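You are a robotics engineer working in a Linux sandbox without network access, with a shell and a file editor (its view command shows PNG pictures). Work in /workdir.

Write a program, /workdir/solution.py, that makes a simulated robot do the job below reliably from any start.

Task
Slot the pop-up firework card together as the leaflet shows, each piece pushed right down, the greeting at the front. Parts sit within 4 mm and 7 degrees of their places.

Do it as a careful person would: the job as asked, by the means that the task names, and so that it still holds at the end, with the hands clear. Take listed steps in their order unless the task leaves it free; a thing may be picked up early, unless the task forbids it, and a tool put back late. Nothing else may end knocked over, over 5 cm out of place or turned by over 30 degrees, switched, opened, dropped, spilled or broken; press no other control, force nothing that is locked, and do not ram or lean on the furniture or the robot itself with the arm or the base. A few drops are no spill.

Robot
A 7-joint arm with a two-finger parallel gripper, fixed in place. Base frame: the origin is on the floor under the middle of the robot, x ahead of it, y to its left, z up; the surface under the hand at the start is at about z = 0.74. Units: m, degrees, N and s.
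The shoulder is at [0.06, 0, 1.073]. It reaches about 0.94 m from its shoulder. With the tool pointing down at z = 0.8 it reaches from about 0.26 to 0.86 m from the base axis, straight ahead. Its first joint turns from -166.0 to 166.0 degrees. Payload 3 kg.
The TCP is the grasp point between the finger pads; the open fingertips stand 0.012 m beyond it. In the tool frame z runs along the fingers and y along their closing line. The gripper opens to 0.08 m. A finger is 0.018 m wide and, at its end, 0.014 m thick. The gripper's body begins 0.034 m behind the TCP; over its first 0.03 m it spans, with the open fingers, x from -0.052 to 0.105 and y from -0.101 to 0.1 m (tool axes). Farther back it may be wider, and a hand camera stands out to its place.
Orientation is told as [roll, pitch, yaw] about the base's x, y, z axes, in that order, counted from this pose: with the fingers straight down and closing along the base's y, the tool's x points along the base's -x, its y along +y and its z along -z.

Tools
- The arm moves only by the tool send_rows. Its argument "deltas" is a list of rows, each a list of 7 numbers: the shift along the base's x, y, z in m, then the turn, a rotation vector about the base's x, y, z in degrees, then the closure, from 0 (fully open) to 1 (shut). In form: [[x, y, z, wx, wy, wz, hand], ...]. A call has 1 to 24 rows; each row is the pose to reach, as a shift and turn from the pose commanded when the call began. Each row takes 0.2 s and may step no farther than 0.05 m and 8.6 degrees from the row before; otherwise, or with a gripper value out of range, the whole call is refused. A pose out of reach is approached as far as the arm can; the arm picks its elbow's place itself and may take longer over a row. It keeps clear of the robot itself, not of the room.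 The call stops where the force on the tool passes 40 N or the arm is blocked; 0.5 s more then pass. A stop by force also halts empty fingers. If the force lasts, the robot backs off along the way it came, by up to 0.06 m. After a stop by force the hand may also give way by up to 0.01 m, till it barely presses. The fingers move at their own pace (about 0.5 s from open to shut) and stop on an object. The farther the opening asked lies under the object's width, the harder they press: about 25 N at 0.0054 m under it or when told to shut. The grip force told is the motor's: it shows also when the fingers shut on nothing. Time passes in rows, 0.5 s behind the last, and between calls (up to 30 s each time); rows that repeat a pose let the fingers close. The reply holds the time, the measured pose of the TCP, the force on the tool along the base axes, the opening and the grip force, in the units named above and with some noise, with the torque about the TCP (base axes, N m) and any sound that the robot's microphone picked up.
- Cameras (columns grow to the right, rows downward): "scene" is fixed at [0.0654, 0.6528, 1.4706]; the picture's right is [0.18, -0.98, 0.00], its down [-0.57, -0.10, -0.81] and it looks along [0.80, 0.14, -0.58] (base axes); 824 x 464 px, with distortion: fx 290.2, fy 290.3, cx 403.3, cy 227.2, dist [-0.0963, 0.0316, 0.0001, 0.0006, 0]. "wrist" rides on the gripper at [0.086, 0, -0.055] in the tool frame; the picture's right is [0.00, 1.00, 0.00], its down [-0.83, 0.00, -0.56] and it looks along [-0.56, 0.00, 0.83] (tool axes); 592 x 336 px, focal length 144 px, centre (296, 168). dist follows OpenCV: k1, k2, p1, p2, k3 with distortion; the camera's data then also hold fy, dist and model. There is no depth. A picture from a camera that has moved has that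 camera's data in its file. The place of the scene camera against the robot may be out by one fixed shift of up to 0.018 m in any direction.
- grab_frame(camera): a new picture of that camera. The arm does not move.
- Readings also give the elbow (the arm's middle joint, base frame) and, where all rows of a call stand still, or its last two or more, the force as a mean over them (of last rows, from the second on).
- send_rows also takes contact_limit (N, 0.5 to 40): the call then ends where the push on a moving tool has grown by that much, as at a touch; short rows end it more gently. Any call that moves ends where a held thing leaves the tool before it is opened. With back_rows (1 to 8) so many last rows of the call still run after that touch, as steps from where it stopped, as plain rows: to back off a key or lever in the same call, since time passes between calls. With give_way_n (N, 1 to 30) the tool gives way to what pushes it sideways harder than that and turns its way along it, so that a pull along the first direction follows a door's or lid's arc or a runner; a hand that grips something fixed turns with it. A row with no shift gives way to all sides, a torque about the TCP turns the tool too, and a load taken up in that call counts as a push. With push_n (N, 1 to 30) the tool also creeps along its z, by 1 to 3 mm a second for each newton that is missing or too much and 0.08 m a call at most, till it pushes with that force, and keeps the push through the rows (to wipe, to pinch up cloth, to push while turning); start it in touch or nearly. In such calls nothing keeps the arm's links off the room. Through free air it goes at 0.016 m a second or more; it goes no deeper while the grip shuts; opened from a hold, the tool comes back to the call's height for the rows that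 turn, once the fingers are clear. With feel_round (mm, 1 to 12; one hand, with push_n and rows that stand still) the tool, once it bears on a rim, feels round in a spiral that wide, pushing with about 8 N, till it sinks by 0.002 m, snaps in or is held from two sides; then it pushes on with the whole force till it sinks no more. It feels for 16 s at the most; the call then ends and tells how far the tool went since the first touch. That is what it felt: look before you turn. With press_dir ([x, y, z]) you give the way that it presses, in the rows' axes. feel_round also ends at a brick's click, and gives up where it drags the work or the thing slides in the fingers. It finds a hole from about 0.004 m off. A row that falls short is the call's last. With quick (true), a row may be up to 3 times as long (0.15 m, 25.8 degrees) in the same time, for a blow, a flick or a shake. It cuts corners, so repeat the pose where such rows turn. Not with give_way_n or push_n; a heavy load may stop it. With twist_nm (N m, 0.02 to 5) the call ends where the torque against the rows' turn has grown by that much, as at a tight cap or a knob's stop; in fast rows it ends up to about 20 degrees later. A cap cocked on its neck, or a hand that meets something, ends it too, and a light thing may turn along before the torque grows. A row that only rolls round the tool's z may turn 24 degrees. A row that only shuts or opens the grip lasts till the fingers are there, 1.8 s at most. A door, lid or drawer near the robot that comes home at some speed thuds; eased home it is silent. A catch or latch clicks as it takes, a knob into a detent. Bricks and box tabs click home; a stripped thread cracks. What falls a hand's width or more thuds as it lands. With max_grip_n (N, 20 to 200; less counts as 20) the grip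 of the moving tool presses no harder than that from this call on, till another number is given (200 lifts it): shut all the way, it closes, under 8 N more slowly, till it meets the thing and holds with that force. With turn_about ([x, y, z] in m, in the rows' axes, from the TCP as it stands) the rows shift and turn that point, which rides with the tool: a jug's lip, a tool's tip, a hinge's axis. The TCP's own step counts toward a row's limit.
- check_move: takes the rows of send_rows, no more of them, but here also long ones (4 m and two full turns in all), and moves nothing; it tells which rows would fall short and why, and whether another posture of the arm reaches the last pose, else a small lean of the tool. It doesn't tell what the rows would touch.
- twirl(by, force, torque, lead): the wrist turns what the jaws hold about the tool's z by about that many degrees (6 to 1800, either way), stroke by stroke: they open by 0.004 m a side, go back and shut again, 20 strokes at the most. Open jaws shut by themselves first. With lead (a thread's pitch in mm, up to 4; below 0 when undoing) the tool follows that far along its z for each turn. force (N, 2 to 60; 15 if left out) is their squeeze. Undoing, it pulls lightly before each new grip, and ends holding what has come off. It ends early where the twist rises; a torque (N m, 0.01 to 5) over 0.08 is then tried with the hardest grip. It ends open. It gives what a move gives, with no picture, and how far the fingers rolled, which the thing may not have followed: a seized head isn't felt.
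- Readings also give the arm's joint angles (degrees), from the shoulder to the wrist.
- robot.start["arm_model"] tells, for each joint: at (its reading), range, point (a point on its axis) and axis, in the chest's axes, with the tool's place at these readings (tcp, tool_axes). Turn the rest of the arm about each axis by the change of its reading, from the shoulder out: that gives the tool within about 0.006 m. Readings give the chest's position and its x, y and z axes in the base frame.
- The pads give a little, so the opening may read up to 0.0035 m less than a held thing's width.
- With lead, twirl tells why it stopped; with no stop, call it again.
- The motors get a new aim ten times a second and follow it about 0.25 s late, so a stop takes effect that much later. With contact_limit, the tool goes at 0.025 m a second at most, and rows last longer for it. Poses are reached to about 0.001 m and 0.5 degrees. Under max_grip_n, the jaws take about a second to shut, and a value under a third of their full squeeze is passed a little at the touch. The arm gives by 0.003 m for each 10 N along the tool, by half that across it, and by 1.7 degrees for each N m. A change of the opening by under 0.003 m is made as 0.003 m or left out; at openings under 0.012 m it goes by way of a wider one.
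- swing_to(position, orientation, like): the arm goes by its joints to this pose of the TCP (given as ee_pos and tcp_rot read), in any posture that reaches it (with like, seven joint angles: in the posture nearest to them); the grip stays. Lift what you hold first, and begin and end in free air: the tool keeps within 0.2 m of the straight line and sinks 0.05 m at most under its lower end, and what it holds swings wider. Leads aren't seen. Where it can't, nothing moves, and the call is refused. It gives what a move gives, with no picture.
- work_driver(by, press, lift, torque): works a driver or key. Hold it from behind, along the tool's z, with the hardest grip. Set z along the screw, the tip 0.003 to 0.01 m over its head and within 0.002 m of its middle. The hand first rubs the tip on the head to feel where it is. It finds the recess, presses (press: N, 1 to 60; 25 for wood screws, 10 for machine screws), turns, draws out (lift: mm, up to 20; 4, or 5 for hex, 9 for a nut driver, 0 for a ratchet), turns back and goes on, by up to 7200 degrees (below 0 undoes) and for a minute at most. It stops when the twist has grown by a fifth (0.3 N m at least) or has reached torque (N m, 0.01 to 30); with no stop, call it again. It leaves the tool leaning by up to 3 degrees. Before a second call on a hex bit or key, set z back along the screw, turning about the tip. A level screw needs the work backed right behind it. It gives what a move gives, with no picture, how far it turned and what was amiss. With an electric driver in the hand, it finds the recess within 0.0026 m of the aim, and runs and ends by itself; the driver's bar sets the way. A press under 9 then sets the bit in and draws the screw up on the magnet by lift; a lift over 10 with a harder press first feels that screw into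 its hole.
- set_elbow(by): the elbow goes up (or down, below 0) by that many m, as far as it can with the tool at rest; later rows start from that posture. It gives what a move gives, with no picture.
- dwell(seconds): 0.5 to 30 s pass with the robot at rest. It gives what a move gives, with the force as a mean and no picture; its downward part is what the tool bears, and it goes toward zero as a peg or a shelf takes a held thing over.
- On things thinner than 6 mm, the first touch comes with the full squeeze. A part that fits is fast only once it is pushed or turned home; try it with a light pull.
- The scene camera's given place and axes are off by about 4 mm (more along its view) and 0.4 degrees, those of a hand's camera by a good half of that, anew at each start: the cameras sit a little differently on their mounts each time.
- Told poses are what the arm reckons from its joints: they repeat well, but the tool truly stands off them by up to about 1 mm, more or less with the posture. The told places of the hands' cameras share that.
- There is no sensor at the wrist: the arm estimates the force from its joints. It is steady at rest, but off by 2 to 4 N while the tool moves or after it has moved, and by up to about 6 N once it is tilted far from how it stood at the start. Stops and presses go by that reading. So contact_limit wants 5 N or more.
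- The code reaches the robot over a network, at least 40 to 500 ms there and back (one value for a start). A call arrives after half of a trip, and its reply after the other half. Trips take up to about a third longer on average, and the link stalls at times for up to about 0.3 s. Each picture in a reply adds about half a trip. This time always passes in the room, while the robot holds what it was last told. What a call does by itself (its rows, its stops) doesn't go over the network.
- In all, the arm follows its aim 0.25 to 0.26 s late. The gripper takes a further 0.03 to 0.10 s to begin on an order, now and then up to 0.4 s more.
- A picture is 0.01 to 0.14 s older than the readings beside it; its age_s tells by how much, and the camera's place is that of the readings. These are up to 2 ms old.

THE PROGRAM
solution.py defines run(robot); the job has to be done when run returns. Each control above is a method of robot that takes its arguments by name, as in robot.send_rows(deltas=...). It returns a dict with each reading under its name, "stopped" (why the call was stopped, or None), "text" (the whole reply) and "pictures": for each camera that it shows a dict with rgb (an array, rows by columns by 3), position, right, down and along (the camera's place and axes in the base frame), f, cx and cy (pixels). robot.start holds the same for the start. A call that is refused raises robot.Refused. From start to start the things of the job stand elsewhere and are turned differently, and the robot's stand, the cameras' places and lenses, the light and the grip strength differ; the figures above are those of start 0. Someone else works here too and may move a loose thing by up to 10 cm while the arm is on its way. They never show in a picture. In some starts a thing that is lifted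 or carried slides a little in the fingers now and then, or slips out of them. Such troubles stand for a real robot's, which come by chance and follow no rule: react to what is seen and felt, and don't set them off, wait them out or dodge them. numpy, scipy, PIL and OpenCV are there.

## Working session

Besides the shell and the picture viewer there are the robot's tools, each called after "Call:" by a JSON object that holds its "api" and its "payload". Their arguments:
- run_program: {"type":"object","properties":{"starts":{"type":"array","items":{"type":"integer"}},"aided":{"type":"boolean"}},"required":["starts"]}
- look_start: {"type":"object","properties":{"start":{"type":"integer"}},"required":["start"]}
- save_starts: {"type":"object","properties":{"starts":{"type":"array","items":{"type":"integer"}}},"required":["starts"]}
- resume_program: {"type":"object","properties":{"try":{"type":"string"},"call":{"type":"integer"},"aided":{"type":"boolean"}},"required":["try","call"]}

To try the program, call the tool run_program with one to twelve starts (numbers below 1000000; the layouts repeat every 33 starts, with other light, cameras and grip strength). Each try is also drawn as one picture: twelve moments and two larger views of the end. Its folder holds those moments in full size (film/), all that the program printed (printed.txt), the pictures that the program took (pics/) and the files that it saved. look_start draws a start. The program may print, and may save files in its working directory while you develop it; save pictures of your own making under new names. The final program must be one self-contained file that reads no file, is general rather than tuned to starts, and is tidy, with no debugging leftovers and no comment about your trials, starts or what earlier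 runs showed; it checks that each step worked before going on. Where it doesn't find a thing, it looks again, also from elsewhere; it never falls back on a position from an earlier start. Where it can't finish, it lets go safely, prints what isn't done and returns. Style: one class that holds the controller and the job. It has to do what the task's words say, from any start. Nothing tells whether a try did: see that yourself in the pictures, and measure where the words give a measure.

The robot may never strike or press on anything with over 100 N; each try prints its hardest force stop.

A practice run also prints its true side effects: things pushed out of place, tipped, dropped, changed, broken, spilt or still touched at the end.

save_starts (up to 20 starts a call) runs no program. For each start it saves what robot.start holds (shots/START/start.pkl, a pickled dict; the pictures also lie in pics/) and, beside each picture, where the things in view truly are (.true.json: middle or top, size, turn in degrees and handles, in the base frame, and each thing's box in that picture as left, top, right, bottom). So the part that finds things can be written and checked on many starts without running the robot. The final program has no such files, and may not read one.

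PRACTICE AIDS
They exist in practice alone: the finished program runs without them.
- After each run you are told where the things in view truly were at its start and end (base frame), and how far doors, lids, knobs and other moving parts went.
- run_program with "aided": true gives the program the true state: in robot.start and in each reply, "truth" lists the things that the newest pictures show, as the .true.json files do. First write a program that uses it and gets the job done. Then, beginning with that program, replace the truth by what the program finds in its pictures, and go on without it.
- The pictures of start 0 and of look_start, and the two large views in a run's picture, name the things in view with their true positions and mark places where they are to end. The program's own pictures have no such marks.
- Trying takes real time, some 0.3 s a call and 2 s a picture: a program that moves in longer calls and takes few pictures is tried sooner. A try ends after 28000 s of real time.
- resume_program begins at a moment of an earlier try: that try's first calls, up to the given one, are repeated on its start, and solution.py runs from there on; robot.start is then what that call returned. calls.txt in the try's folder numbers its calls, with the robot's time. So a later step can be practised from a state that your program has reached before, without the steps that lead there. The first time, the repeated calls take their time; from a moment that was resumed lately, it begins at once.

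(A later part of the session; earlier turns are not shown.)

```bash
cd /workdir; sed -n 1,420p core.py
```

```text
"""Slots the pop-up firework card together, guided by the wrist camera and by touch.

A pose on the table is (x, y, yaw). In a thing's own frame x points to the right, y to the back
and z up from the table. The hand's frame is the base frame turned with the tool, at the TCP.
"""
import itertools
from functools import partial
from types import SimpleNamespace as Record

import cv2
import numpy as np
from scipy.spatial import ConvexHull, cKDTree
from scipy.spatial.transform import Rotation

MM = 1e-3
UP = np.array([0.0, 0.0, 1.0])
TABLE = 0.74
REACH = 0.78
CLEAR = 0.945
WIDE = 0.08
BODY = 34 * MM

# The leaflet's rows from front to back: name, height in mm, colours from left to right.
LEAFLET = (("short", 63.5, ("pink", "yellow", "teal")),
           ("medium", 89.5, ("yellow", "teal", "pink")),
           ("tall", 115.5, ("teal", "pink", "yellow")))
# For each colour its hue and the least saturation that sets it off from wood and grey.
TINTS = {"pink": (340, 0.15), "yellow": (44, 0.42), "teal": (178, 0.06)}
HEAD = 17.5 * MM
JOINT = 16 * MM * UP
# Free places left of the cut-out board, where a fallen piece is laid flat and where it is stood up.
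LAY, STAND = np.array([-190, -100, 0]) * MM, np.array([-125, -95, 0]) * MM


def heading(yaw):
    return np.array([np.cos(np.radians(yaw)), np.sin(np.radians(yaw)), 0.0])


def wrap(angle, period=360):
    return (angle + period / 2) % period - period / 2


def turned(angles):
    return Rotation.from_euler("xyz", angles, degrees=True)


def to_world(pose, points):
    axes = np.array([heading(pose[2]), heading(pose[2] + 90), UP])
    return np.asarray(points, float) @ axes + [pose[0], pose[1], TABLE]


def to_local(pose, points):
    axes = np.array([heading(pose[2]), heading(pose[2] + 90), UP])
    return (np.asarray(points, float) - [pose[0], pose[1], TABLE]) @ axes.T


def box(x, y, length, width, low, high):
    """The two corners, in m, of a box whose middle, size and heights are in mm."""
    return np.array([[x - length / 2, y - width / 2, low], [x + length / 2, y + width / 2, high]]) * MM


def edge_points(boxes, spacing=3 * MM):
    """Points along the edges of boxes: place, direction, and the way out of the box."""
    found = []
    for corners, axis, (i, j) in itertools.product(boxes, range(3), np.ndindex(2, 2)):
        a, b = (axis + 1) % 3, (axis + 2) % 3
        low, high = corners[0, axis] + 2 * MM, corners[1, axis] - 2 * MM
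        for t in np.linspace(low, high, int(max(high - low, 0) / spacing + 0.99)):
            row = np.zeros((3, 3))
            row[0, [axis, a, b]] = t, corners[i, a], corners[j, b]
            row[1, axis] = 1
            row[2, [a, b]] = 2 * i - 1, 2 * j - 1
            found.append(row)
    return np.array(found)


def blocked(starts, end, boxes):
    """Which of the straight lines from starts to end pass through one of the boxes."""
    step = np.where(np.abs(end - starts) < 1e-9, 1e-9, end - starts)
    t = (np.asarray(boxes)[None] - starts[:, None, None]) / step[:, None, None]
    enter, leave = t.min(2).max(2), t.max(2).min(2)
    return ((leave > np.maximum(enter, 0)) & (enter < 1)).any(1)


def distance(pose, corners, points):
    """The least level distance from a box to the points, negative where one lies inside it."""
    local = to_local(pose, points).reshape(-1, 3)[:, :2]
    out = np.maximum(corners[0, :2] - local, local - corners[1, :2])
    return np.min(np.linalg.norm(np.maximum(out, 0), axis=1) + np.minimum(out.max(1), 0), initial=1.0)


def outline(thing, pose):
    low, high = thing.boxes[0]
    t = np.linspace(0, 1, 12)[:, None]
    corners = np.array([low, [high[0], low[1], 0], [high[0], high[1], 0], [low[0], high[1], 0]])
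    return to_world(pose, np.vstack([a + t * (b - a) for a, b in zip(corners, np.roll(corners, 1, 0))]))


def hand_room(tcp, yaw, tops):
    """The level distance from the gripper's body and camera to the tops that stand as high as they do."""
    tops = tops[tops[:, 2] > tcp[2] + BODY - 6 * MM]
    return min(distance([*tcp[:2], yaw], part, tops) for part in (box(0, 0, 104, 202, 0, 0), box(-81, 0, 58, 110, 0, 0)))


def hand_points(width):
    """Points that fill the hand and the way of its fingers, as they close on a thing of this width in mm."""
    parts = [(box(0, 0, 104, 202, 34, 74), 8), (box(-81, 0, 58, 110, 34, 74), 8)]
    for side, (thickness, low, high) in itertools.product((-1, 1), ((20, -12, 6), (30, 6, 34))):
        parts.append((box(0, side * (width + thickness) / 2, 18, thickness, low, high), 5))
    ticks = [[np.linspace(a, b, int((b - a) / (step * MM)) + 2) for a, b in corners.T] for corners, step in parts]
    return np.vstack([np.stack(np.meshgrid(*axes), -1).reshape(-1, 3) for axes in ticks])


def sunk(points, blocks):
    """How far points have to rise to clear the table and these boxes, each of which comes with its pose."""
    depths = [TABLE - points[:, 2].min()]
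    for pose, (low, high) in blocks:
        local = to_local(pose, points)
        over = ((local[:, :2] > low[:2] - 1.5 * MM) & (local[:, :2] < high[:2] + 1.5 * MM)).all(1)
        depths.append(high[2] - local[over, 2].min(initial=1.0))
    return max(depths)


def sample(image, pixels):
    pixels = np.asarray(pixels, np.float32)
    flat = pixels.reshape(len(pixels), -1, 2)
    values = cv2.remap(image, flat, None, cv2.INTER_CUBIC, borderMode=cv2.BORDER_REPLICATE)
    return values.reshape(pixels.shape[:-1] + image.shape[2:])


def make_view(picture, gap):
    """A wrist picture, balanced on the grey of the room, with its slopes in linear light."""
    rgb = picture["rgb"].astype(np.float32)
    room = rgb[:210].reshape(-1, 3)
    room = room[room.sum(1) > 0.6 * np.median(room.sum(1))]
    warmth = (room[:, 0] - room[:, 2]) / room.sum(1)
    rgb = rgb / np.median(room[warmth <= np.percentile(warmth, 40)], 0)
    tones = cv2.GaussianBlur(cv2.cvtColor(rgb ** 2.2 / 2.2, cv2.COLOR_RGB2YCrCb), (0, 0), 0.6)
    return Record(rgb=rgb, light=cv2.GaussianBlur(rgb.mean(2), (0, 0), 2) + 0.1, slopes=np.gradient(tones, axis=(1, 0)),
                  gap=gap, f=picture["f"], centre=np.array([picture["cx"], picture["cy"]]) - 0.5,
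                  place=np.array(picture["position"], float),
                  axes=np.array([picture["right"], picture["down"], picture["along"]], float))


def camera(view, mount):
    """The camera's place and axes; mount is its shift and turn from where it is told to sit."""
    return view.place + mount[:3] @ view.axes, Rotation.from_rotvec(mount[3:], degrees=True).as_matrix().T @ view.axes


def project(view, mount, points):
    place, axes = camera(view, mount)
    local = (points - place) @ axes.T
    return view.centre + view.f * local[..., :2] / np.maximum(local[..., 2:], 1e-3)


def in_sight(view, pixels):
    """Which pixels lie in the picture and are not covered by the gripper."""
    u, v = np.abs(pixels[..., 0] - view.centre[0]), pixels[..., 1] - view.centre[1]
    finger = (v > 36) & (u > 690 * view.gap - 5) & (u < 28 + 790 * view.gap + (v - 36) * (0.5 + 5.3 * view.gap))
    return (u < view.centre[0] - 5) & (v > 5 - view.centre[1]) & (v < 118) & ~finger


def wood(rgb):
    return np.clip(((rgb[..., 0] - rgb[..., 2]) / (rgb.sum(-1) + 0.3) - 0.05) / 0.03, -1, 1)


def navy(rgb):
    return np.clip(np.minimum((0.55 - rgb[..., :2].mean(-1)) / 0.15, (rgb[..., 2] - rgb[..., 0] + 0.05) / 0.05), -1, 1)


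def pale(rgb):
    return np.clip((rgb.min(-1) / (rgb.max(-1) + 0.01) - 0.7) / 0.1, 0, 1) * np.clip((rgb.mean(-1) - 1.05) / 0.15, 0, 1)


def dark(rgb):
    return np.clip((0.75 - rgb[..., :2].min(-1)) / 0.3, 0, 1)


def tinted(rgb, colour):
    hue, saturation, value = np.moveaxis(cv2.cvtColor(np.maximum(rgb, 0), cv2.COLOR_RGB2HSV), -1, 0)
    middle, least = TINTS[colour]
    return (np.clip((35 - np.abs(wrap(hue - middle))) / 15, 0, 1) * np.clip((saturation - least) / 0.18, 0, 1)
            * np.clip((value - 0.1) / 0.1, 0, 1))


def visible_edges(view, mount, thing, pose, rough):
    """The edge points of a thing that this view shows, with their pixels and outward normals."""
    place, along, out = np.moveaxis(thing.edges, 1, 0)
    eye = to_local(pose, camera(view, mount)[0])
    lifted = place + 0.3 * MM * out * np.where(place[:, 2:] < 1e-6, [1, 1, -1], 1)
    pixels = project(view, mount, to_world(pose, place))
    tangent = project(view, mount, to_world(pose, place + MM * along)) - pixels
    length = np.linalg.norm(tangent, axis=1)
    normal = tangent[:, ::-1] * [1, -1] / np.maximum(length, 1e-9)[:, None]
    outward = project(view, mount, to_world(pose, place + 0.1 * MM * out)) - pixels
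    normal *= np.where((outward * normal).sum(1) < 0, -1, 1)[:, None]
    faces = ((eye - place) * out > 0).sum(1)
    creases = len(thing.boxes) > 1 and not rough
    keep = in_sight(view, pixels) & ~blocked(lifted, eye, thing.boxes) & (length > 0.1) & ((faces == 1) | (creases & (faces == 2)))
    if rough:
        keep &= place[:, 2] <= thing.boxes[0][1, 2]
        keep &= (np.abs(place[:, :2]) > thing.boxes[0][1, :2] - MM).any(1)
    place, pixels, normal = place[keep], pixels[keep], normal[keep]
    keep = np.ones(len(place), bool)
    if creases and len(place):
        i, j = cKDTree(pixels).query_pairs(3.5, output_type="ndarray").T
        apart = np.abs(((pixels[i] - pixels[j]) * normal[i]).sum(1))
        crowded = (np.abs((normal[i] * normal[j]).sum(1)) > 0.9) & (apart > 0.3) & (apart < 2.5)
        keep[i[crowded]] = keep[j[crowded]] = False
    return place[keep], pixels[keep], normal[keep]


def find_edges(view, pixels, normal, reach, material=None):
    """For each point the offset along its normal to the best step in the picture, and that step's height.

    With a material, the step sought is the one where that material ends.
    """
    steps = np.arange(-reach, reach + 0.01, 0.25)
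    line = pixels[:, None] + steps[:, None] * normal[:, None]
    if material:
        inner, outer = (material(sample(view.rgb, line + side * normal[:, None])) for side in (-1.5, 1.5))
        height = 0.1 * cv2.GaussianBlur(np.maximum(inner - outer, 0), (13, 1), 3)
    else:
        slope = sum(sample(view.slopes[k], line) * normal[:, None, k:k + 1] for k in (0, 1))
        height = np.linalg.norm(slope, axis=2) / sample(view.light, pixels)[:, None]
    peak = (height[:, 1:-1] >= height[:, :-2]) & (height[:, 1:-1] > height[:, 2:])
    best = np.argmax(peak * height[:, 1:-1] * np.exp(-(steps[1:-1] / reach) ** 2), 1)
    rows = np.arange(len(best))
    a, b, c = (height[rows, best + k] for k in range(3))
    return steps[best + 1] + 0.125 * np.clip((a - c) / np.minimum(a - 2 * b + c, -1e-9), -1, 1), b * peak[rows, best]


def fit(thing, pose, views, mount, rough=(), fine=(4, 2.5, 1.5, 1.5), calibrate=False):
    """Moves a thing until its edges lie on those of the views; gives pose, mount and the share of edges found."""
    x = np.r_[pose, mount]
    free = 9 if calibrate else 3
    scale = np.array([MM, MM, 0.3, MM, MM, MM, 0.2, 0.2, 0.2])[:free]
    prior = np.array([0.01, 0.01, 0.01, 0.1, 0.1, 0.1, 0.25, 0.25, 0.25])[:free]
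    share = 0.0
    for reach, material in [(r, thing.material) for r in rough] + [(r, None) for r in fine]:
        matches, height = [], []
        for view in views:
            place, pixels, normal = visible_edges(view, x[3:], thing, x[:3], material is not None)
            if len(place):
                offset, step = find_edges(view, pixels, normal, reach, material)
                matches.append((view, place, pixels + offset[:, None] * normal, normal))
                height.extend(step)
        if len(height) < 60:
            return x[:3], x[3:], 0.0

        def misses(x):
            return np.concatenate([((project(view, x[3:], to_world(x[:3], place)) - seen) * normal).sum(1)
                                   for view, place, seen, normal in matches])

        height = np.array(height)
        slopes = np.array([misses(x + np.pad(step, (0, 9 - free))) - misses(x) for step in np.diag(scale)]).T
        for _ in range(5):
            miss = misses(x)
            weight = height ** 2 / (height ** 2 + 0.05 ** 2) / (1 + (miss / (0.25 * reach)) ** 2) ** 2
            pull = prior * np.r_[0, 0, 0, x[3:free] / scale[3:]]
            x[:free] -= scale * np.linalg.solve(slopes.T @ (slopes * weight[:, None]) + np.diag(prior),
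                                                slopes.T @ (weight * miss) + pull)
        share = float(np.mean((np.abs(misses(x)) < 0.6) & (height > 0.02)))
    return x[:3], x[3:], share


def search(thing, views, mount, centre, radius, cell=4 * MM):
    """The likeliest places and yaws of a thing, judged by its material in a plan of the table."""
    size = thing.boxes[0][1]
    ticks = np.arange(-radius - 0.2, radius + 0.2, cell)
    x, y = np.meshgrid(ticks + centre[0], ticks + centre[1])
    total, seen = np.zeros(x.shape), np.zeros(x.shape)
    for view in views:
        pixels = project(view, mount, np.dstack([x, y, np.full(x.shape, TABLE + min(size[2], 0.025))]))
        shown = in_sight(view, pixels)
        total += shown * thing.material(sample(view.rgb, pixels))
        seen += shown
    plan = np.float32(total / np.maximum(seen, 1))
    dx, dy = np.meshgrid(*[np.arange(-48, 49) * cell] * 2)
    yaws, scores = np.arange(0, 180, 5), []
    for yaw in yaws:
        c, s = heading(yaw)[:2]
        beyond = np.maximum(np.abs(dx * c + dy * s) - size[0], np.abs(dy * c - dx * s) - size[1])
        inside, rim, ring = beyond < 0, (beyond < 0) & (beyond > -0.016), (beyond > 0) & (beyond < 0.02)
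        scores.append(cv2.filter2D(plan, -1, np.float32(inside / inside.sum() + rim / rim.sum() - 2 * ring / ring.sum()) / 4))
    best, turn = np.max(scores, 0), np.argmax(scores, 0)
    best[np.hypot(x - centre[0], y - centre[1]) > radius] = -1
    poses = []
    while len(poses) < 4 and best.max() > 0.3:
        i = np.unravel_index(np.argmax(best), best.shape)
        poses.append(np.array([x[i], y[i], yaws[turn[i]]]))
        best[np.hypot(x - x[i], y - y[i]) < 0.08] = -1
    return poses


def overlap(view, mount, mask, points, outward):
    """How well sets of contour points part a mask's inside from its outside, from -1 to 1."""
    inner, outer = (project(view, mount, points + side * outward) for side in (-1, 1))
    return np.mean((sample(mask, inner) - sample(mask, outer)) * in_sight(view, inner), -1)


def find_top(views, mount, pose, place, piece, span=12):
    """How well the top of an upright piece shows near where it should, and how far off it is along x and y."""
    shifts = np.array([(x, y, 0) for x, y in itertools.product(np.arange(-span, span + 0.1, 0.75), repeat=2)]) * MM
    points, outward = np.moveaxis(piece.contour[piece.contour[:, 0, 2] > piece.height - 1.8 * HEAD], 1, 0)
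    points = to_world(pose, place + shifts[:, None] + points)
    outward = outward @ [heading(pose[2]), heading(pose[2] + 90), UP]
    scores = []
    for view in views:
        eye = to_local(pose, camera(view, mount)[0]) - place - piece.height * UP
        shown = in_sight(view, project(view, mount, points)).mean()
        if abs(eye[1]) > 0.35 * np.linalg.norm(eye) and shown > 0.6:
            mask = cv2.GaussianBlur(piece.material(view.rgb), (0, 0), 0.7)
            scores.append(np.mean([overlap(view, mount, mask, points, r * MM * outward) for r in (2, 3.8)], 0) / shown)
    score = np.mean(scores, 0) if scores else np.zeros(len(shifts))
    weight = np.exp((score - score.max()) / 0.02)
    return score.max(), weight @ shifts / weight.sum()


def find_loose(views, mount, piece, centre, twins):
    """Searches near a centre for a piece that may lie in any way, leaving out the outlines of its twins in colour.

    Gives how well it shows, the place of its foot and its rotation.
    """
    def scores(places, turns, bands):
        axes = turns.as_matrix().transpose(0, 2, 1)
        points = places[:, None] + (piece.contour[:, 0] - pivot) @ axes
        fits = [overlap(view, mount, mask, points, band * MM * piece.contour[:, 1] @ axes)
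                for view, mask in zip(views, masks) for band in bands]
        return np.mean(fits, 0) - 10 * np.maximum(TABLE - points[..., 2].min(1), 0)

    random, masks, pivot = np.random.default_rng(0), [], max(piece.height - HEAD, piece.height / 2) * UP
    for view in views:
        mask = piece.material(view.rgb)
        for twin in twins:
            corners = [np.int32(project(view, mount, twin).round())]
            mask = cv2.polylines(cv2.fillPoly(mask, corners, 0), corners, True, 0, 5)
        masks.append(cv2.GaussianBlur(mask, (0, 0), 0.7))
    grid = np.mgrid[-160:160:5, -160:160:5, 2:130:5].reshape(3, 64, -1).transpose(1, 2, 0) * MM + [*centre[:2], TABLE]
    shown = [sample(cv2.GaussianBlur(mask, (0, 0), 2.5), project(view, mount, grid)) for view, mask in zip(views, masks)]
    solid = np.maximum(np.sort(shown, 0)[:len(views) // 2 + 1].mean(0).ravel(), 1e-3) ** 4
    places = random.choice(grid.reshape(-1, 3), 6000, p=solid / solid.sum())
    turns = Rotation.random(len(places), random)
    best = scores(places, turns, (3.8,))
    for count, rounds, spread, bands in ((300, 16, 5, (3.8,)), (40, 40, 2.5, (3.8,)), (10, 100, 1, (2, 3.8))):
        keep = np.argsort(-best)[:count]
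        places, turns = places[keep], turns[keep]
        for _ in range(rounds):
            parents = np.tile(np.arange(count), 7)
            steps = spread * random.uniform(0.1, 1, (7 * count, 1)) ** 2 * random.normal(size=(7 * count, 6))
            steps[:count] = 0
            places = places[parents] + steps[:, :3] * MM
            turns = turns[parents] * Rotation.from_rotvec(steps[:, 3:] * [2, 2, 6], degrees=True)
            best = scores(places, turns, bands)
            keep = np.argmax(best.reshape(7, count), 0) * count + np.arange(count)
            places, turns, best = places[keep], turns[keep], best[keep]
    i = np.argmax(best)
    return best[i], places[i] - turns[i].apply(pivot), turns[i]


def find_slide(view, mount, tcp, angles, piece, foot):
    """How a held piece has moved in the fingers: forward, up, and its pitch about the TCP in degrees.

    The camera sees the piece edge-on, as a light or dark strip whose two ends tell this.
    """
    def ends(slide):
        moved = turned((0, slide[2], 0)).apply(piece.ends + foot) + [slide[0], 0, slide[1]]
        return project(view, mount, tcp + turned(angles).apply(moved))

    def solve(spread, seen):
        slide, used = np.zeros(3), slice(2 - len(seen), 2)
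        for _ in range(3):
            slopes = np.array([(ends(slide + 0.1 * step) - ends(slide))[used] @ way * 10 for step in np.diag(spread)]).T
            miss = (seen - ends(slide)[used]) @ way + slopes @ (slide / spread)
            slide = spread * (slopes.T @ np.linalg.solve(slopes @ slopes.T + 0.3 ** 2 * np.eye(len(seen)), miss))
        return slide

    def end(guess, outward, reach):
        for span, material in ((reach, lambda rgb: shade * np.log(np.abs(rgb.mean(-1)) + 0.05)), (1.5, None)):
            guess = guess + find_edges(view, guess[None], outward[None], span, material)[0] * outward
        return guess

    shade = -1 if piece.material is dark else 1
    loose, firm = np.array([0.5 * MM, 5 * MM, 2.0]), np.array([0.4 * MM, 0.35 * MM, 0.2])
    bottom, top = ends([0, -4 * MM, 0])
    way = (top - bottom) / np.linalg.norm(top - bottom)
    top = end(top, way, 18)
    bottom = end(ends(solve(loose * [1, 1, 0.1], np.array([top])))[0], -way, 5)
    slide = solve(loose, np.array([bottom, top]))
    return slide if slide[1] < -1.5 * MM or abs(slide[2] * foot[2]) > 0.09 else solve(firm, np.array([bottom, top]))


def make_thing(name, material, boxes, handle=None):
    """A thing on the table. handle is where along y it may be pinched, and how wide it is there, in mm."""
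    return Record(name=name, material=material, boxes=boxes, edges=edge_points(boxes), handle=handle, pose=None)


def make_piece(name, material, holder, home, slot, size, depth, turn=180, lean=0):
    """A flat piece; lengths in mm. depth is that of the grip under its top, turn the hand's yaw on holder and base.

    Its contour holds points and outward normals, and ends the corners between which the camera sees it in the
    fingers, both from the middle of its foot. Its waists are the heights and widths at which it can be pinched.
    """
    width, height = size
    if width > 35:
        corners = [(-width / 2, 0), (-width / 2, height), (width / 2, height), (width / 2, 0)]
        ends, waists = [corners[0], corners[2] if height > 35 else (-9, height)], []
    else:
        half = [(11, 0), (11, 24), (3.5, 24)] + [16.2 * heading(a)[:2] + [0, height - 17.5] for a in range(-78, 90, 24)]
        corners = [(-x, z) for x, z in half] + half[::-1]
        ends = [corners[0], (-8.75, height - 2.35)]
        waists = [(height - 42, 7)] * (height > 80) + [(height - 17.5, 35), (12, 22)]
    corners = np.insert(corners, 1, 0, axis=1) * MM
    contour = []
    for a, b in zip(corners, np.roll(corners, -1, 0)):
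        count = round(np.linalg.norm(b - a) / (6 * MM))
        contour += [(a + (i + 0.5) / count * (b - a), np.cross(b - a, [0, 1, 0]) / np.linalg.norm(b - a)) for i in range(count)]
    return Record(name=name, material=material, holder=holder, home=np.r_[home, 9] * MM, slot=np.array(slot) * MM, turn=turn,
                  width=width * MM, height=height * MM, depth=depth * MM, ends=np.insert(ends, 1, 0, axis=1) * MM,
                  contour=np.array(contour), waists=waists, lean=lean, placed=False, lost=None)
```

```bash
cd /workdir; sed -n 420,760p core.py
```

```text
                  contour=np.array(contour), waists=waists, lean=lean, placed=False, lost=None)


class CardBuilder:
    """Moves the arm, keeps track of the things on the table and builds the card."""

    def __init__(self, robot):
        self.robot, self.state = robot, robot.start
        self.shoulder = np.array(robot.start["chest position"]) + [0.06, 0, 0]
        self.opening, self.mount, self.held = WIDE, np.zeros(6), None
        self.base = make_thing("base", navy, [box(0, 0, 133, 125, 0, 50)])
        self.board = make_thing("cut-out board", wood, [box(0, 0, 210, 220, 0, 9)] + [
            box(x, y, 34, 16, 9, 23) for x in (-66, 0, 66) for y in (-75, 0, 75)], (-75, 34))
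        self.rack = make_thing("strut board", wood, [box(0, 0, 190, 250, 0, 9), box(0, 85, 133, 16, 9, 23)] + [
            box(x, -40, 16, 148.5, 9, 23) for x in (-60, 0, 60)], (-85, 16))
        self.struts = [make_piece(f"{side} strut", pale, self.rack, (60 * i, -40), (40 * i, 0.6, 22), (137, 28), -1, 90)
                       for side, i in (("left", -1), ("middle", 0), ("right", 1))]
        self.cutouts = [make_piece(f"{size} {colour} cut-out", partial(tinted, colour=colour), self.board,
                                   (66 * (i - 1), 75 * (row - 1)), (40 * (i - 1), 26 * row - 38.4, 26), (35, height), 5, lean=3 * (row > 0))
                        for row, (size, height, colours) in enumerate(LEAFLET) for i, colour in enumerate(colours)]
        self.backdrop = make_piece("backdrop", dark, self.rack, (0, 85), (0, 39.6, 26), (121, 138), 8)
        self.pieces = self.struts + self.cutouts + [self.backdrop]

    # The arm

    @property
    def tcp(self):
        return np.array(self.state["ee_pos"], float)

    @property
    def angles(self):
        return np.array(self.state["tcp_rot"], float)

    def azimuth(self, point):
        return np.degrees(np.arctan2(point[1] - self.shoulder[1], point[0] - self.shoulder[0]))

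    def radius(self, point):
        return np.hypot(point[0] - self.shoulder[0], point[1] - self.shoulder[1])

    def wrist_turn(self, point, yaw):
        """The hand's yaw against the arm's plane, counted through the middle of the wrist's range."""
        return 45 + wrap(yaw - self.azimuth(point) - 45)

    def send(self, rows, **limits):
        rows = [[float(value) for value in (*row, 1 - self.opening / WIDE)] for row in rows]
        self.state = self.robot.send_rows(deltas=rows, **limits)
        if self.held and self.state["finger_gap"] < 1.2 * MM:
            piece, self.held = self.held, None
            piece.lost = self.tcp
            raise LookupError(f"the {piece.name} slipped out of the fingers")
        return not self.state["stopped"]

    def move(self, goal, angles, step=0.035, turn=7.0, **limits):
        """Goes straight to a pose from the measured one, which also takes out what the last move missed."""
        goal, angles, start, first = np.array(goal, float), np.array(angles, float), self.tcp, self.angles
        angles[2] = self.azimuth(goal) + self.wrist_turn(goal, angles[2])
        first[2] = self.azimuth(start) + self.wrist_turn(start, first[2])
        count = int(max(np.linalg.norm(goal - start) / step, np.abs(angles - first).sum() / turn)) + 1
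        path = [(start + t * (goal - start), turned(first + t * (angles - first))) for t in np.linspace(0, 1, count + 1)]
        for i in range(0, count, 22):
            origin, back = path[i][0], path[i][1].inv()
            if not self.send([(*(p - origin), *(r * back).as_rotvec(degrees=True)) for p, r in path[i + 1:i + 23]], **limits):
                return False
        return np.linalg.norm(self.tcp - goal) < 5 * MM

    def go(self, goal, angles, **pace):
        if not self.move(goal, angles, **pace):
            raise RuntimeError(f"the hand did not get to {np.round(goal, 3)}: {self.state['stopped'] or 'out of reach'}")

    def nudge(self, shift, rows=1, **limits):
        return self.send([(*(np.asarray(shift) * (i + 1) / rows), 0, 0, 0) for i in range(rows)], **limits)

    def fingers(self, opening):
        self.opening = opening
        self.send([np.zeros(6)] * 3)
        return self.state["finger_gap"]

    def rise(self, height):
        if height > self.tcp[2] + 2 * MM:
            self.go([*self.tcp[:2], height], self.angles)

    def travel(self, goal, angles, height=CLEAR):
        """Goes up, across at a height that clears everything on the table, and down."""
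        if np.linalg.norm(self.tcp[:2] - goal[:2]) > 8 * MM or abs(wrap(self.angles[2] - angles[2])) > 5:
            self.rise(height)
            self.go([*goal[:2], max(height, goal[2])], angles)
        if abs(self.tcp[2] - goal[2]) > 2 * MM or np.linalg.norm(self.tcp[:2] - goal[:2]) > 1 * MM:
            self.go(goal, angles)

    # Looking

    def look(self):
        return make_view(self.robot.grab_frame(camera="wrist")["pictures"]["wrist"], self.state["finger_gap"])

    def look_at(self, point, yaw, back, height):
        """A view from behind a point along this yaw, with the hand turned as near to it as the wrist allows."""
        eye = np.r_[point[:2], height] - (back + 0.086) * heading(yaw)
        yaw = self.azimuth(eye) + np.clip(self.wrist_turn(eye, yaw), -90, 180)
        goal = eye + 0.086 * heading(yaw)
        goal -= max(self.radius(goal) - REACH + 0.03, 0) * heading(self.azimuth(goal))
        self.travel(goal, (0, 0, yaw), min(CLEAR, max(height, self.tcp[2])) if self.held is None else CLEAR)
        return self.look()

    def locate(self, thing, views, centre, radius):
        """Searches the views for a thing; a known one keeps the nearest of the yaws in which it looks alike."""
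        fits = []
        for guess in search(thing, views, self.mount, centre, radius):
            guess = fit(thing, guess, views, self.mount, rough=(14, 10, 6), fine=())[0]
            fits += [fit(thing, guess + [0, 0, turn], views, self.mount, rough=(8, 4), calibrate=not self.mount.any())
                     for turn in range(0, 360 if thing is self.rack else 180, 90)]
        pose, _, share = max(fits, key=lambda result: result[2], default=(None, None, 0))
        if share < (0.7 if thing is self.base else 0.55):
            return False
        if thing.pose is not None and thing is not self.rack:
            pose[2] = thing.pose[2] + wrap(pose[2] - thing.pose[2], 180)
        thing.pose = pose
        return True

    def track(self, thing, view):
        """Updates a thing's pose from a near view, and tells whether it still stood where it was thought to."""
        pose, _, share = fit(thing, thing.pose, [view], self.mount)
        shift = np.abs(outline(thing, pose) - outline(thing, thing.pose)).max()
        if share > 0.55 and shift < 8 * MM:
            thing.pose = pose
            return shift < 2 * MM
        self.rise(CLEAR + (self.held.height if self.held else 0) * 0.7)
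        self.find_again(thing)
        return False

    def find_again(self, thing):
        views = [self.look()]
        for turn in (0, 70, -50, None):
            if self.locate(thing, views, thing.pose, 0.2):
                return
            if turn is not None:
                views.append(self.look_at(thing.pose, self.azimuth(thing.pose) + turn, 0.1, 1.03))
        raise RuntimeError(f"the {thing.name} is no longer to be seen")

    def survey(self):
        """Finds the base, calibrates the camera on it, and then finds the boards."""
        first, views = self.azimuth(self.tcp), []
        for azimuth in (first, first / 2 + 10, 20, 45, -10, 70, 30):
            views = views[-1:] + [self.look_at(self.shoulder + 0.47 * heading(azimuth), azimuth, 0, 1.05)]
            if len(views) > 1 and self.locate(self.base, views, self.shoulder + 0.35 * heading(azimuth), 0.55):
                views = self.calibrate()
                if views:
                    break
        else:
            raise RuntimeError("the base is nowhere to be seen")
        for thing in (self.board, self.rack):
            for turn in (60, -60, 0, None):
                if self.locate(thing, views, self.base.pose, 0.5):
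                    break
                if turn is None:
                    raise RuntimeError(f"the {thing.name} is nowhere to be seen")
                views = views[-2:] + [self.look_at(self.base.pose, self.azimuth(self.base.pose) + turn, 0.03, 1.03)]

    def calibrate(self):
        """Turns the hand above the base at two heights and solves for how the camera sits on its mount."""
        pose, mount, views = self.base.pose, self.mount, []
        for height, turns in ((0.98, (-90, 0, 90, 180)), (0.88, (180, 90, 0, -90))):
            views += [self.look_at(self.base.pose, self.azimuth(pose) + turn, 0, height) for turn in turns]
            pose, mount, share = fit(self.base, pose, views, mount, fine=(6, 4, 2.5, 1.5, 1.5), calibrate=True)
            if share < 0.85:
                return []
        self.base.pose, self.mount = pose, mount
        return views[:4]

    def greeting(self, side):
        """How much brighter than its ends the middle of the base's front (-1) or back (1) wall is, through its print."""
        for _ in range(3):
            view = self.look_at(self.base.pose, self.base.pose[2] - 90 * side, 0.09, 0.92)
            if self.track(self.base, view):
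                break
        x, z = np.meshgrid(np.linspace(-0.055, 0.055, 110), np.linspace(0.022, 0.03, 9))
        wall = to_world(self.base.pose, np.dstack([x, np.full(x.shape, 0.0625 * side), z]))
        red = sample(view.rgb, project(view, self.mount, wall))[..., 0] + 0.02
        return red[np.abs(x) < 0.028].mean() / red[np.abs(x) > 0.036].mean()

    def read_colours(self):
        """Finds which end of the cut-out board is its front, and which colour stands in which pocket."""
        views = []
        for turn in (-20, 25, 0):
            views.append(self.look_at(self.board.pose, self.azimuth(self.board.pose) + turn, 0.17, 0.97))
            if not self.track(self.board, views[-1]):
                views = []
            readings = []
            for half in (0, 180):
                pose, homes, scores = self.board.pose + [0, 0, half], [], []
                for row in (self.cutouts[i:i + 3] for i in (0, 3, 6)):
                    pockets = [np.r_[x * MM, row[0].home[1:]] for x in (-66, 0, 66)]
                    match = [[find_top(views, self.mount, pose, pocket, piece, 4.5)[0] for pocket in pockets] for piece in row]
                    order = max(itertools.permutations(range(3)), key=lambda o: sum(m[k] for m, k in zip(match, o)))
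                    homes += [pockets[k] for k in order]
                    scores += [m[k] for m, k in zip(match, order)]
                readings.append((min(scores), pose, homes))
            score, pose, homes = max(readings, key=lambda reading: reading[0])
            if score > 0.25:
                self.board.pose = pose
                for piece, home in zip(self.cutouts, homes):
                    piece.home = home
                return
        raise RuntimeError("the nine cut-outs are not all to be seen on their board")

    # Making room

    def grip_point(self, piece, pose, place):
        return to_world(pose, place + (piece.height - piece.depth) * UP)

    def where(self, piece):
        return (self.base.pose, piece.slot) if piece.placed else (piece.holder.pose, piece.home)

    def tops(self, pieces):
        """Points along the top edges of these pieces, where they now stand."""
        points = [np.zeros((0, 3))]
        for piece in pieces:
            pose, place = self.where(piece)
            points.append(to_world(pose, place + piece.height * UP + np.linspace(-0.5, 0.5, 7)[:, None] * piece.width * heading(piece.turn)))
        return np.vstack(points)

    def on_table(self, point):
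        """How far a point lies inside the area that the things covered at first."""
        return -np.max(self.hull[:, :2] @ point[:2] + self.hull[:, 2])

    def handle(self, holder):
        return np.array([0, holder.handle[0], 25]) * MM

    def holder_spot(self, pieces, base):
        """The nearest pose of their board that brings these pieces within reach and leaves the base room."""
        holder = pieces[0].holder
        now = holder.pose
        beyond = max(self.radius(to_world(now, piece.home)) for piece in pieces) - REACH
        if beyond <= 0:
            return now
        card = np.vstack([self.tops([p for p in self.cutouts if p.placed]), outline(self.base, self.base.pose) + 50 * MM * UP])
        options = []
        for way, turn, extra in itertools.product(range(-60, 61, 10), (0, -10, 10), (4 * MM, 10 * MM, 20 * MM)):
            shift = -(beyond / np.cos(np.radians(way)) + extra) * heading(self.azimuth(to_world(now, pieces[-1].home)) + way)
            pose = now + [*shift[:2], turn]
            if max(self.radius(to_world(pose, piece.home)) for piece in pieces) < REACH:
                room = self.on_table(pose) - 15 * MM
                if base is not None:
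                    room = min([room, hand_room(to_world(pose, self.handle(holder)), pose[2] + 90, card)] + [
                        distance(now + t * (pose - now), holder.boxes[0], outline(self.base, base)) for t in (0.5, 1)])
                options.append((min(room, 20 * MM) - 0.2 * np.linalg.norm(shift) - abs(turn) * 0.3 * MM, room, pose))
        _, room, pose = max(options, key=lambda option: option[0], default=(0, -1, now))
        if room < 2 * MM and base is not None:
            raise RuntimeError(f"there is no room to bring the {pieces[0].name} within reach")
        return pose

    def base_spot(self, yaw):
        """The pose near the base's own that leaves the hand and the boards the most room."""
        now, later = self.base.pose, self.holder_spot([self.backdrop], None)
        first = self.tops(self.cutouts + [self.backdrop])
        options = []
        for x, y in itertools.product(np.arange(-45, 46, 5) * MM, np.arange(-45, 11, 5) * MM):
            pose = np.r_[(now + x * heading(yaw) + y * heading(yaw + 90))[:2], yaw]
            middle = to_world(pose, [0, 0, 0])
            rooms = [distance(thing.pose, thing.boxes[0], middle) - 85 * MM for thing in (self.board, self.rack)]
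            rooms += [distance(later, self.rack.boxes[0], outline(self.base, pose)), REACH - 0.03 - self.radius(pose),
                      self.on_table(pose) - min(self.on_table(now) - 20 * MM, 45 * MM), 68 * MM - np.hypot(x, y)]
            rooms += [hand_room(self.grip_point(piece, pose, piece.slot), yaw + piece.turn, first)
                      for piece in self.struts[::2] + self.cutouts[:3:2]]
            options.append((min(min(rooms), 25 * MM) - 0.15 * np.hypot(x, y), pose))
        return max(options, key=lambda option: option[0])[1]

    def slide(self, thing, spot, turn, opening, goal, lift):
        """Pinches a thing at a spot of its own frame and takes it along the table to a new pose."""
        self.fingers(opening)
        for _ in range(4):
            start = thing.pose
            self.travel(to_world(start, spot + 0.11 * UP), (0, 0, start[2] + turn))
            if self.track(thing, self.look()):
                break
            if np.abs(outline(thing, thing.pose) - outline(thing, start)).max() > 10 * MM:
                return
        start = thing.pose
        self.go(to_world(start, spot + 0.035 * UP), (0, 0, start[2] + turn))
        if self.move(to_world(start, spot), (0, 0, start[2] + turn), step=5 * MM, contact_limit=8) and self.fingers(0) > 1.5 * MM:
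            change = np.r_[goal[:2] - start[:2], wrap(goal[2] - start[2])]
            count = int(max(np.linalg.norm(change[:2]) / (6 * MM), abs(change[2]) / 4)) + 1
            path = [(start, lift)] + [(start + change * (i + 1) / count, lift) for i in range(count)] + [(start + change, 0)]
            origin, yaw = to_world(start, spot), start[2]
            for i in range(0, len(path), 20):
                part = [(to_world(pose, spot + height * UP), pose[2]) for pose, height in path[i:i + 20]]
                if not self.send([(*(point - origin), 0, 0, angle - yaw) for point, angle in part], contact_limit=15):
                    break
                origin, yaw = part[-1]
            yaw = start[2] + wrap(self.angles[2] - turn - start[2])
            thing.pose = np.r_[(self.tcp - to_world([0, 0, yaw], spot))[:2], yaw]
        self.fingers(opening)
        self.go(self.tcp + 0.03 * UP, self.angles, step=0.01)
        self.rise(TABLE + spot[2] + 0.11)
        self.track(thing, self.look())

    def face_front(self):
        """Turns the base, stroke by stroke, until its greeting faces the way the cut-outs do."""
        front, back = self.greeting(-1), self.greeting(1)
        if back > front:
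            self.base.pose[2] += 180
        goal = self.base_spot(self.board.pose[2])
        behind = self.base.pose[:2] @ heading(goal[2] + 90)[:2] + 0.165
        for _ in range(8):
            now = self.base.pose
            left = wrap(goal[2] - now[2])
            if abs(left) < 8 and np.linalg.norm(goal[:2] - now[:2]) < 8 * MM:
                break
            fence = [to_world([0, 0, goal[2]], [x, behind, 0.15]) for x in np.arange(-1, 1, 0.02)]
            tops = np.vstack([self.tops(self.cutouts + [self.backdrop]), fence])
            strokes = []
            for wall, side, share in itertools.product(range(0, 360, 90), (90, -90), (1, 0.8, 0.6, 0.45, 0.3, 0)):
                spot = (61 if wall % 180 else 65) * MM * heading(wall) + 20 * MM * heading(wall + 90) * (wall % 180 > 0) + 44 * MM * UP
                end = np.r_[goal[:2], now[2] + share * left]
                path = [now + t * (end - now) for t in np.linspace(0, 1, 9)]
                wrist = [self.wrist_turn(to_world(pose, spot), pose[2] + wall + side) for pose in path]
                if -95 < min(wrist) and max(wrist) < 185 and np.abs(np.diff(wrist)).max() < 90:
                    room = min(min(hand_room(to_world(pose, spot), pose[2] + wall + side, tops),
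                                   REACH + 0.01 - self.radius(to_world(pose, spot))) for pose in path)
                    gain = share * abs(left) + 1000 * np.linalg.norm(goal[:2] - now[:2])
                    if room > 3 * MM and gain > 6:
                        strokes.append((min(room, 15 * MM) / MM * 8 + gain + room / MM * 0.1, spot, wall + side, end))
            if not strokes:
                break
            _, spot, turn, end = max(strokes, key=lambda stroke: stroke[0])
            self.slide(self.base, spot, turn, 20 * MM, end, 2 * MM)
        if abs(wrap(goal[2] - self.base.pose[2])) > 25 or self.greeting(-1) < 1.2:
            raise RuntimeError("the greeting could not be brought to the front")

    def shift(self, holder, plan):
        """Draws a board along the table until it stands where the plan wants it."""
        for _ in range(3):
            goal = plan()
            if np.abs(outline(holder, goal) - outline(holder, holder.pose)).max() < 4 * MM:
                return
            self.slide(holder, self.handle(holder), 90, (holder.handle[1] + 18) * MM, goal, 0)

    # Building

    def take(self, piece):
        """Picks a piece from its holder, and gives the place of its foot in the hand's frame."""
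        holder, opening = piece.holder, 20 * MM
```

```bash
cd /workdir; sed -n 760,1080p core.py
```

```text
        holder, opening = piece.holder, 20 * MM
        row = [p for p in self.pieces if p.height == piece.height and not p.placed]
        for _ in range(6):
            self.shift(holder, lambda: self.holder_spot(row, self.base.pose))
            self.fingers(opening)
            point = self.grip_point(piece, holder.pose, piece.home)
            self.travel(np.r_[point[:2], max(point[2] + 0.045, 0.89)], (0, 0, holder.pose[2] + piece.turn))
            if not self.track(holder, self.look()):
                continue
            point, angles = self.grip_point(piece, holder.pose, piece.home), np.array([0, 0, holder.pose[2] + piece.turn])
            self.go(point + 0.028 * UP, angles)
            if self.move(point, angles, step=5 * MM, contact_limit=8):
                if 1.5 * MM < self.fingers(0) < 5 * MM:
                    foot = turned(self.angles).inv().apply(to_world(holder.pose, piece.home) - self.tcp)
                    self.held, foot[1] = piece, 0
                    self.nudge(0.032 * UP, 6)
                    return foot
            self.fingers(opening)
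            self.go(self.tcp + 0.045 * UP, self.angles, step=0.01)
        raise RuntimeError(f"the {piece.name} could not be picked up")

    def bring(self, piece):
        """Carries the held piece low over its board, in front of its row, to the edge next to the base."""
        holder = piece.holder
        here = to_local(holder.pose, self.tcp) - [0, 20 * MM * (piece is not self.backdrop), 0]
        edge = np.sign(to_local(holder.pose, np.r_[self.base.pose[:2], 0])[0]) * (holder.boxes[0][1, 0] - 18 * MM)
        if piece is not self.backdrop:
            self.go(to_world(holder.pose, here), self.angles, step=0.01)
            self.go(to_world(holder.pose, [edge, *here[1:]]), self.angles, step=0.02)

    def hand_pose(self, piece, foot, pitch, above, lean=0.0):
        """The hand's pose that holds a piece this far above its seat, leaning forward about the middle of its joint."""
        upright = turned((-lean, 0, self.base.pose[2] + piece.turn))
        hand = upright * turned((0, -pitch, 0))
        joint = to_world(self.base.pose, piece.slot + JOINT + above * UP)
        return joint - upright.apply(JOINT) - hand.apply(foot), hand.as_euler("xyz", degrees=True)

    def put(self, piece, first_foot):
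        """Lowers the held piece into its slots, presses it home and lets go."""
        height = max(self.tops(self.cutouts)[:, 2].max() + 0.02 - first_foot[2], CLEAR)
        foot, pitch = first_foot, 0.0
        for _ in range(6):
            point, angles = self.hand_pose(piece, foot, pitch, 0)
            self.travel(np.r_[point[:2], height], angles, height)
            if not self.track(self.base, self.look()):
                continue
            point, angles = self.hand_pose(piece, foot, pitch, 38 * MM + 0.3 * min(piece.height, 0.12))
            self.go(point - 0.03 * heading(angles[2]) * (piece is self.backdrop), angles)
            view = self.look()
            if not self.track(self.base, view):
                continue
            forward, up, pitch = find_slide(view, self.mount, self.tcp, self.angles, piece, first_foot)
            foot = turned((0, pitch, 0)).apply(first_foot) + [forward, 0, up]
            if self.insert(piece, foot, pitch):
                self.held, piece.placed, piece.lost = None, True, None
                self.fingers(13 * MM)
                self.nudge(0.025 * UP, 5)
                return
            self.nudge(0.03 * UP, 6)
        raise RuntimeError(f"the {piece.name} does not go into its slots")

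    def insert(self, piece, foot, pitch):
        """Lines the foot up on the way down, then goes on without corrections, which would only shake it."""
        def miss():
            joint = foot + turned((0, pitch, 0)).apply(JOINT)
            return to_world(self.base.pose, piece.slot + JOINT) - self.tcp - turned(self.angles).apply(joint)

        self.go(*self.hand_pose(piece, foot, pitch, 40 * MM, piece.lean))
        for _ in range(6):
            if not self.nudge(np.r_[0.5 * miss()[:2], -3 * MM], contact_limit=6):
                return False
        if not self.nudge((miss()[2] + 2 * MM) * UP, 12, contact_limit=6):
            return False
        pressed = self.touch()
        seated = pressed > 0 and abs(miss()[2]) < 4 * MM
        self.nudge((pressed + 0.6 * MM) * UP, 2)
        return seated

    def touch(self):
        """Feels its way down until the hand lags behind its aim, and gives that lag, or 0 where nothing is met."""
        start = self.tcp[2]
        for i in range(1, 14):
            self.nudge(-0.6 * MM * UP)
            pressed = self.tcp[2] - (start - 0.6 * MM * i)
            if pressed > 1.6 * MM:
                return pressed
        return 0.0

    # Standing leaning pieces up

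    def inspect(self):
        """For each piece that stands out of the card, how well its top shows and how far off it is."""
        self.fingers(WIDE)
        views = [self.look_at(self.base.pose, self.base.pose[2] + 90 + turn, back, height)
                 for turn, back, height in ((-35, 0.075, 0.95), (35, 0.075, 0.95), (0, 0.06, 0.95))]
        self.track(self.base, views[-1])
        return [(piece, *find_top(views, self.mount, self.base.pose, piece.slot, piece)) for piece in self.pieces[3:]]

    def guide(self, piece, off, goal):
        """Sets the fingers loosely round the top of a piece and leads it forward or back, to a new offset."""
        def pose(y, up=0.0):
            point = to_world(self.base.pose, piece.slot + [off[0], y, piece.height - 3 * MM + up])
            return point + turned(angles).apply(9 * MM * UP), angles

        lean = np.interp(piece.height, [0.09, 0.116, 0.138], [22, 15, 0])
        angles, width = (-lean, 0, self.base.pose[2] + 180), (3 + 0.115 * lean) * MM
        start = 1.1 * off[1] - 0.02 * MM * lean * max(off[1] / MM, 0)
        self.fingers(width + 6 * MM)
        self.travel(*pose(start - 0.6 * MM * lean, 45 * MM))
        self.go(*pose(start, 10 * MM), step=5 * MM)
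        if self.move(*pose(start), step=2 * MM, contact_limit=6) and self.move(*pose(goal), step=0.6 * MM, contact_limit=6):
            self.fingers(self.opening if goal else width + 2 * MM)
        self.nudge(10 * MM * UP, 10)
        self.go(*pose(goal - 0.6 * MM * lean, 45 * MM), step=0.01)

    def push_upright(self, piece, off):
        """Pushes a cut-out that leans sideways upright, with a fingertip's corner on the rim of its head.

        The hand leans away from the rows behind. The corner rises as the head does, or it would wedge it down.
        """
        def pose(aside, up=0.0):
            depth = 4.5 * MM + 0.25 * (aside - 12.5 * MM) - up
            corner = to_world(self.base.pose, piece.slot + [side * aside, off[1], piece.height - depth])
            return corner - turned(angles).apply([0, side * 54 * MM, -12 * MM]), angles

        side, start = np.sign(off[0]), abs(off[0]) + 16.5 * MM
        angles = np.array([-28 * side, np.interp(piece.height, [0.09, 0.116], [-38, -22]), self.base.pose[2] + 90])
        self.fingers(WIDE)
        self.travel(*pose(start, 30 * MM))
        self.go(*pose(start, 10 * MM), step=5 * MM)
        if self.move(*pose(start), step=2 * MM, contact_limit=6):
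            self.move(*pose(12.5 * MM), step=0.6 * MM, contact_limit=6)
        self.move(*pose(16 * MM, 10 * MM), step=1.5 * MM)

    def tidy(self):
        """Straightens what leans too far in the play of its slots, and checks the finished card.

        A cut-out rests best leaning forward against its strut: there friction keeps it from tipping sideways.
        """
        for _ in range(12):
            tops = self.inspect()
            missing = [piece.name for piece, score, _ in tops if score < 0.3]
            if missing:
                raise RuntimeError(f"the {missing[0]} does not show in its place")
            back = tops[-1][2]
            askew = [(piece, off) for piece, _, off in tops[3:-1] if abs(off[0]) > 3.2 * MM or off[1] > 0.075 * piece.height - 2 * MM * (piece.height > 0.1)]
            if back[1] < -4 * MM or (back[1] > 4 * MM and not askew):
                self.guide(self.backdrop, back, 0)
            elif askew:
                piece, off = min(askew, key=lambda top: (top[0].height, np.sign(top[1][0]) * top[0].slot[0]))
                if abs(off[0]) > 3.2 * MM and abs(off[1]) > 3 * MM:
                    self.push_upright(piece, off)
                else:
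                    self.guide(piece, off, -0.087 * piece.height - 1.5 * MM)
            else:
                return
        raise RuntimeError("some pieces still lean in their slots")

    # Picking up a fallen piece

    def blocks(self):
        """The boxes that the hand has to keep clear of."""
        blocks = [(thing.pose, corners) for thing in (self.base, self.board, self.rack) for corners in thing.boxes]
        for piece in self.pieces:
            if piece.lost is None:
                pose, place = self.where(piece)
                half = np.abs(heading(piece.turn)) * piece.width / 2 + np.abs(heading(piece.turn + 90)) * 5 * MM
                blocks.append((pose, place + np.array([-half, half + (piece.height + 2 * MM) * UP])))
        return blocks

    def seek(self, piece):
        """Looks for a fallen piece from all sides; gives the place of its foot and its rotation."""
        twins = [to_world(pose, place + other.contour[:, 0]) for other in self.pieces for pose, place in [self.where(other)]
                 if other.lost is None and other.name.split()[1:] == piece.name.split()[1:]]
        centres = [piece.lost, to_world(piece.holder.pose, [0, -0.1, 0]), self.base.pose, piece.holder.pose]
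        self.fingers(20 * MM)
        for _ in range(6):
            centre = centres.pop(0)
            views = [self.look_at(centre, self.azimuth(centre) + turn, 0.07, 0.925) for turn in (-60, 10, 80, 150)]
            score, foot, turn = find_loose(views, self.mount, piece, centre, twins)
            middle = foot + turn.apply(piece.height / 2 * UP)
            if score > 0.35 and np.linalg.norm(middle[:2] - centre[:2]) < 0.06:
                break
            centres = [middle] * int(score > 0.25) + centres + [centre]
        else:
            raise RuntimeError(f"the {piece.name} fell and is nowhere to be seen")
        piece.lost, along = middle, turn.apply(UP)
        if abs(along[2]) < 0.07 and middle[2] < TABLE + 4.5 * MM:
            turn = turned((90, 0, 90 + np.degrees(np.arctan2(along[1], along[0]))))
            foot = np.r_[middle[:2], TABLE + 1.5 * MM] - turn.apply(piece.height / 2 * UP)
        return foot, turn

    def in_hand(self, tcp, angles, foot, along):
        """A gripped piece's foot in the hand's frame, and the hand's pitch at which it would stand upright."""
        foot, along = turned(angles).inv().apply([foot - tcp, along])
        return foot * [1, 0, 1], -np.degrees(np.arctan2(along[0], along[2]))

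    def stand_pose(self, foot, pitch):
        angles = np.array([0, pitch, self.board.pose[2] + 180])
        return to_world(self.board.pose, STAND) - turned(angles).apply(foot), angles

    def choose_grip(self, piece, foot, turn):
        """The grip on a fallen piece that keeps clear of everything and brings it nearest to standing upright."""
        across, normal, along = turn.as_matrix().T
        blocks, contour, grips = self.blocks(), foot + turn.apply(piece.contour[:, 0]), []
        holds = [(np.cross(along, UP + normal * np.sign(normal[2])), *waist) for waist in piece.waists]
        if abs(normal[2]) < 0.25:
            holds += [(normal, height, 3) for height in [(piece.height - piece.depth) / MM - 4] + [h for h, _ in piece.waists]]
        for (rank, (closing, height, width)), side in itertools.product(enumerate(holds), (-90, 90)):
            yaw, hand = np.degrees(np.arctan2(closing[1], closing[0])) + side, hand_points(width)
            spot = foot + height * MM * along - width / 2 * MM * abs(across[2]) * UP
            if not -95 < self.wrist_turn(spot, yaw) < 185:
                continue
            for pitch, shift in itertools.product(range(-20, 41, 10), np.array([0, -4, 4, -6.5, 6.5]) * MM):
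                angles = np.array([0, pitch, yaw])
                tcp = spot - turned(angles).apply([shift, 0, -4 * MM])
                tcp += max(sunk(tcp + turned(angles).apply(hand), blocks), 0) * UP
                local = turned(angles).inv().apply(np.vstack([spot, contour]) - tcp)
                bite = min(local[0, 2] + 12 * MM, 6 * MM)
                if bite < -0.5 * MM or abs(local[0, 0]) > 7.5 * MM or local[:, 2].max() > BODY - 3 * MM:
                    continue
                held, upright = self.in_hand(tcp, angles, foot, along)
                point, lean = self.stand_pose(held, upright)
                ready = width == 3 and abs(upright) < 4 and held[2] < piece.depth - piece.height + 3 * MM
                stands = -22 < upright < 75 and sunk(point + turned(lean).apply(hand), blocks) < -3 * MM
                merit = 20 * ready + 10 * stands + bite / MM - 0.02 * abs(pitch) - 0.5 * rank - 100 * abs(shift)
                grips.append(Record(merit=merit, tcp=tcp, angles=angles, width=width * MM, ready=ready, stands=stands))
        return max(grips, key=lambda grip: grip.merit, default=None)

    def recover(self, piece):
        """Picks a fallen piece up and stands it on the table, until it can be taken upright by its faces.

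        Gives the place of its foot in the hand's frame, or None where the hand can't get at it.
        """
        for _ in range(8):
            foot, turn = self.seek(piece)
            grip = self.choose_grip(piece, foot, turn)
            if grip is None:
                return None
            self.fingers(grip.width + 12 * MM)
            self.travel(grip.tcp + 0.03 * UP, grip.angles)
            self.move(grip.tcp + 6 * MM * UP, grip.angles, step=5 * MM, contact_limit=6)
            self.move(grip.tcp - 2 * MM * UP * (not grip.ready), grip.angles, step=1 * MM, contact_limit=6)
            self.opening = 0
            self.send([np.zeros(6)] * 6, max_grip_n=200 if grip.ready else 20)
            if 1.5 * MM < self.state["finger_gap"] < grip.width + 3 * MM:
                self.held = piece
                foot, pitch = self.in_hand(self.tcp, self.angles, foot, turn.apply(UP))
                self.nudge(0.03 * UP, 6)
                if grip.ready:
                    return foot
                self.set_down(piece, foot, pitch, grip.stands)
            self.let_go(grip.width + 12 * MM)
        return None

    def set_down(self, piece, foot, pitch, upright):
        """Takes the held piece to the free place beside the board and lowers it until it touches the table."""
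        point, angles = self.stand_pose(foot, pitch)
        if not upright:
            angles = np.array([0, np.clip(wrap(pitch - 90, 180), -20, 40), self.board.pose[2] + 90 * np.sign(pitch)])
            contour = turned(angles).apply(foot + turned((0, -pitch, 0)).apply(piece.contour[:, 0]))
            point = to_world(self.board.pose, LAY) - contour[np.argmax(piece.contour[:, 0, 2])] + heading(self.board.pose[2] - 90) * HEAD
            point += sunk(point + np.vstack([contour - 1.5 * MM * UP, turned(angles).apply(hand_points(3))]), []) * UP
        self.travel(point + 0.03 * UP, angles, 1.0)
        self.move(point + 6 * MM * UP, angles, step=5 * MM, contact_limit=6)
        self.move(point + 2.5 * MM * UP, angles, step=1 * MM, contact_limit=6)
        self.nudge(self.touch() * UP)
        piece.lost = self.tcp

    def let_go(self, opening):
        """Opens the fingers and draws them back, up and upright."""
        self.held, self.opening = None, opening
        self.send([np.zeros(6)] * 4, max_grip_n=200)
        self.move(self.tcp + turned(self.angles).apply(0.04 * UP), self.angles, step=0.01)
        self.rise(CLEAR)
        self.go(self.tcp, [0, 0, self.angles[2]])

    # The job

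    def install(self, piece):
        for _ in range(4):
            try:
                foot = self.take(piece) if piece.lost is None else self.recover(piece)
                if foot is not None:
                    if piece.lost is None:
                        self.bring(piece)
                    self.put(piece, foot)
                return
            except LookupError as trouble:
                print(f"Trouble: {trouble}.")

    def build(self):
        self.survey()
        self.read_colours()
        self.hull = ConvexHull(np.vstack([outline(t, t.pose) for t in (self.base, self.board, self.rack)])[:, :2]).equations
        homes = [(holder, holder.pose.copy()) for holder in (self.board, self.rack)]
        self.face_front()
        for step in (self.pieces[i:i + 3] for i in range(0, 13, 3)):
            for piece in step * 2:
                if not piece.placed:
                    self.install(piece)
            if not all(piece.placed for piece in step):
                raise RuntimeError("a fallen piece could not be picked up")
        for holder, home in homes:
            if np.linalg.norm(holder.pose[:2] - home[:2]) > 25 * MM:
                self.shift(holder, lambda: home)
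        self.tidy()

    def run(self):
        try:
            self.build()
        except (RuntimeError, self.robot.Refused) as trouble:
            print(f"Not finished: {trouble}.")


def run(robot):
    CardBuilder(robot).run()
```

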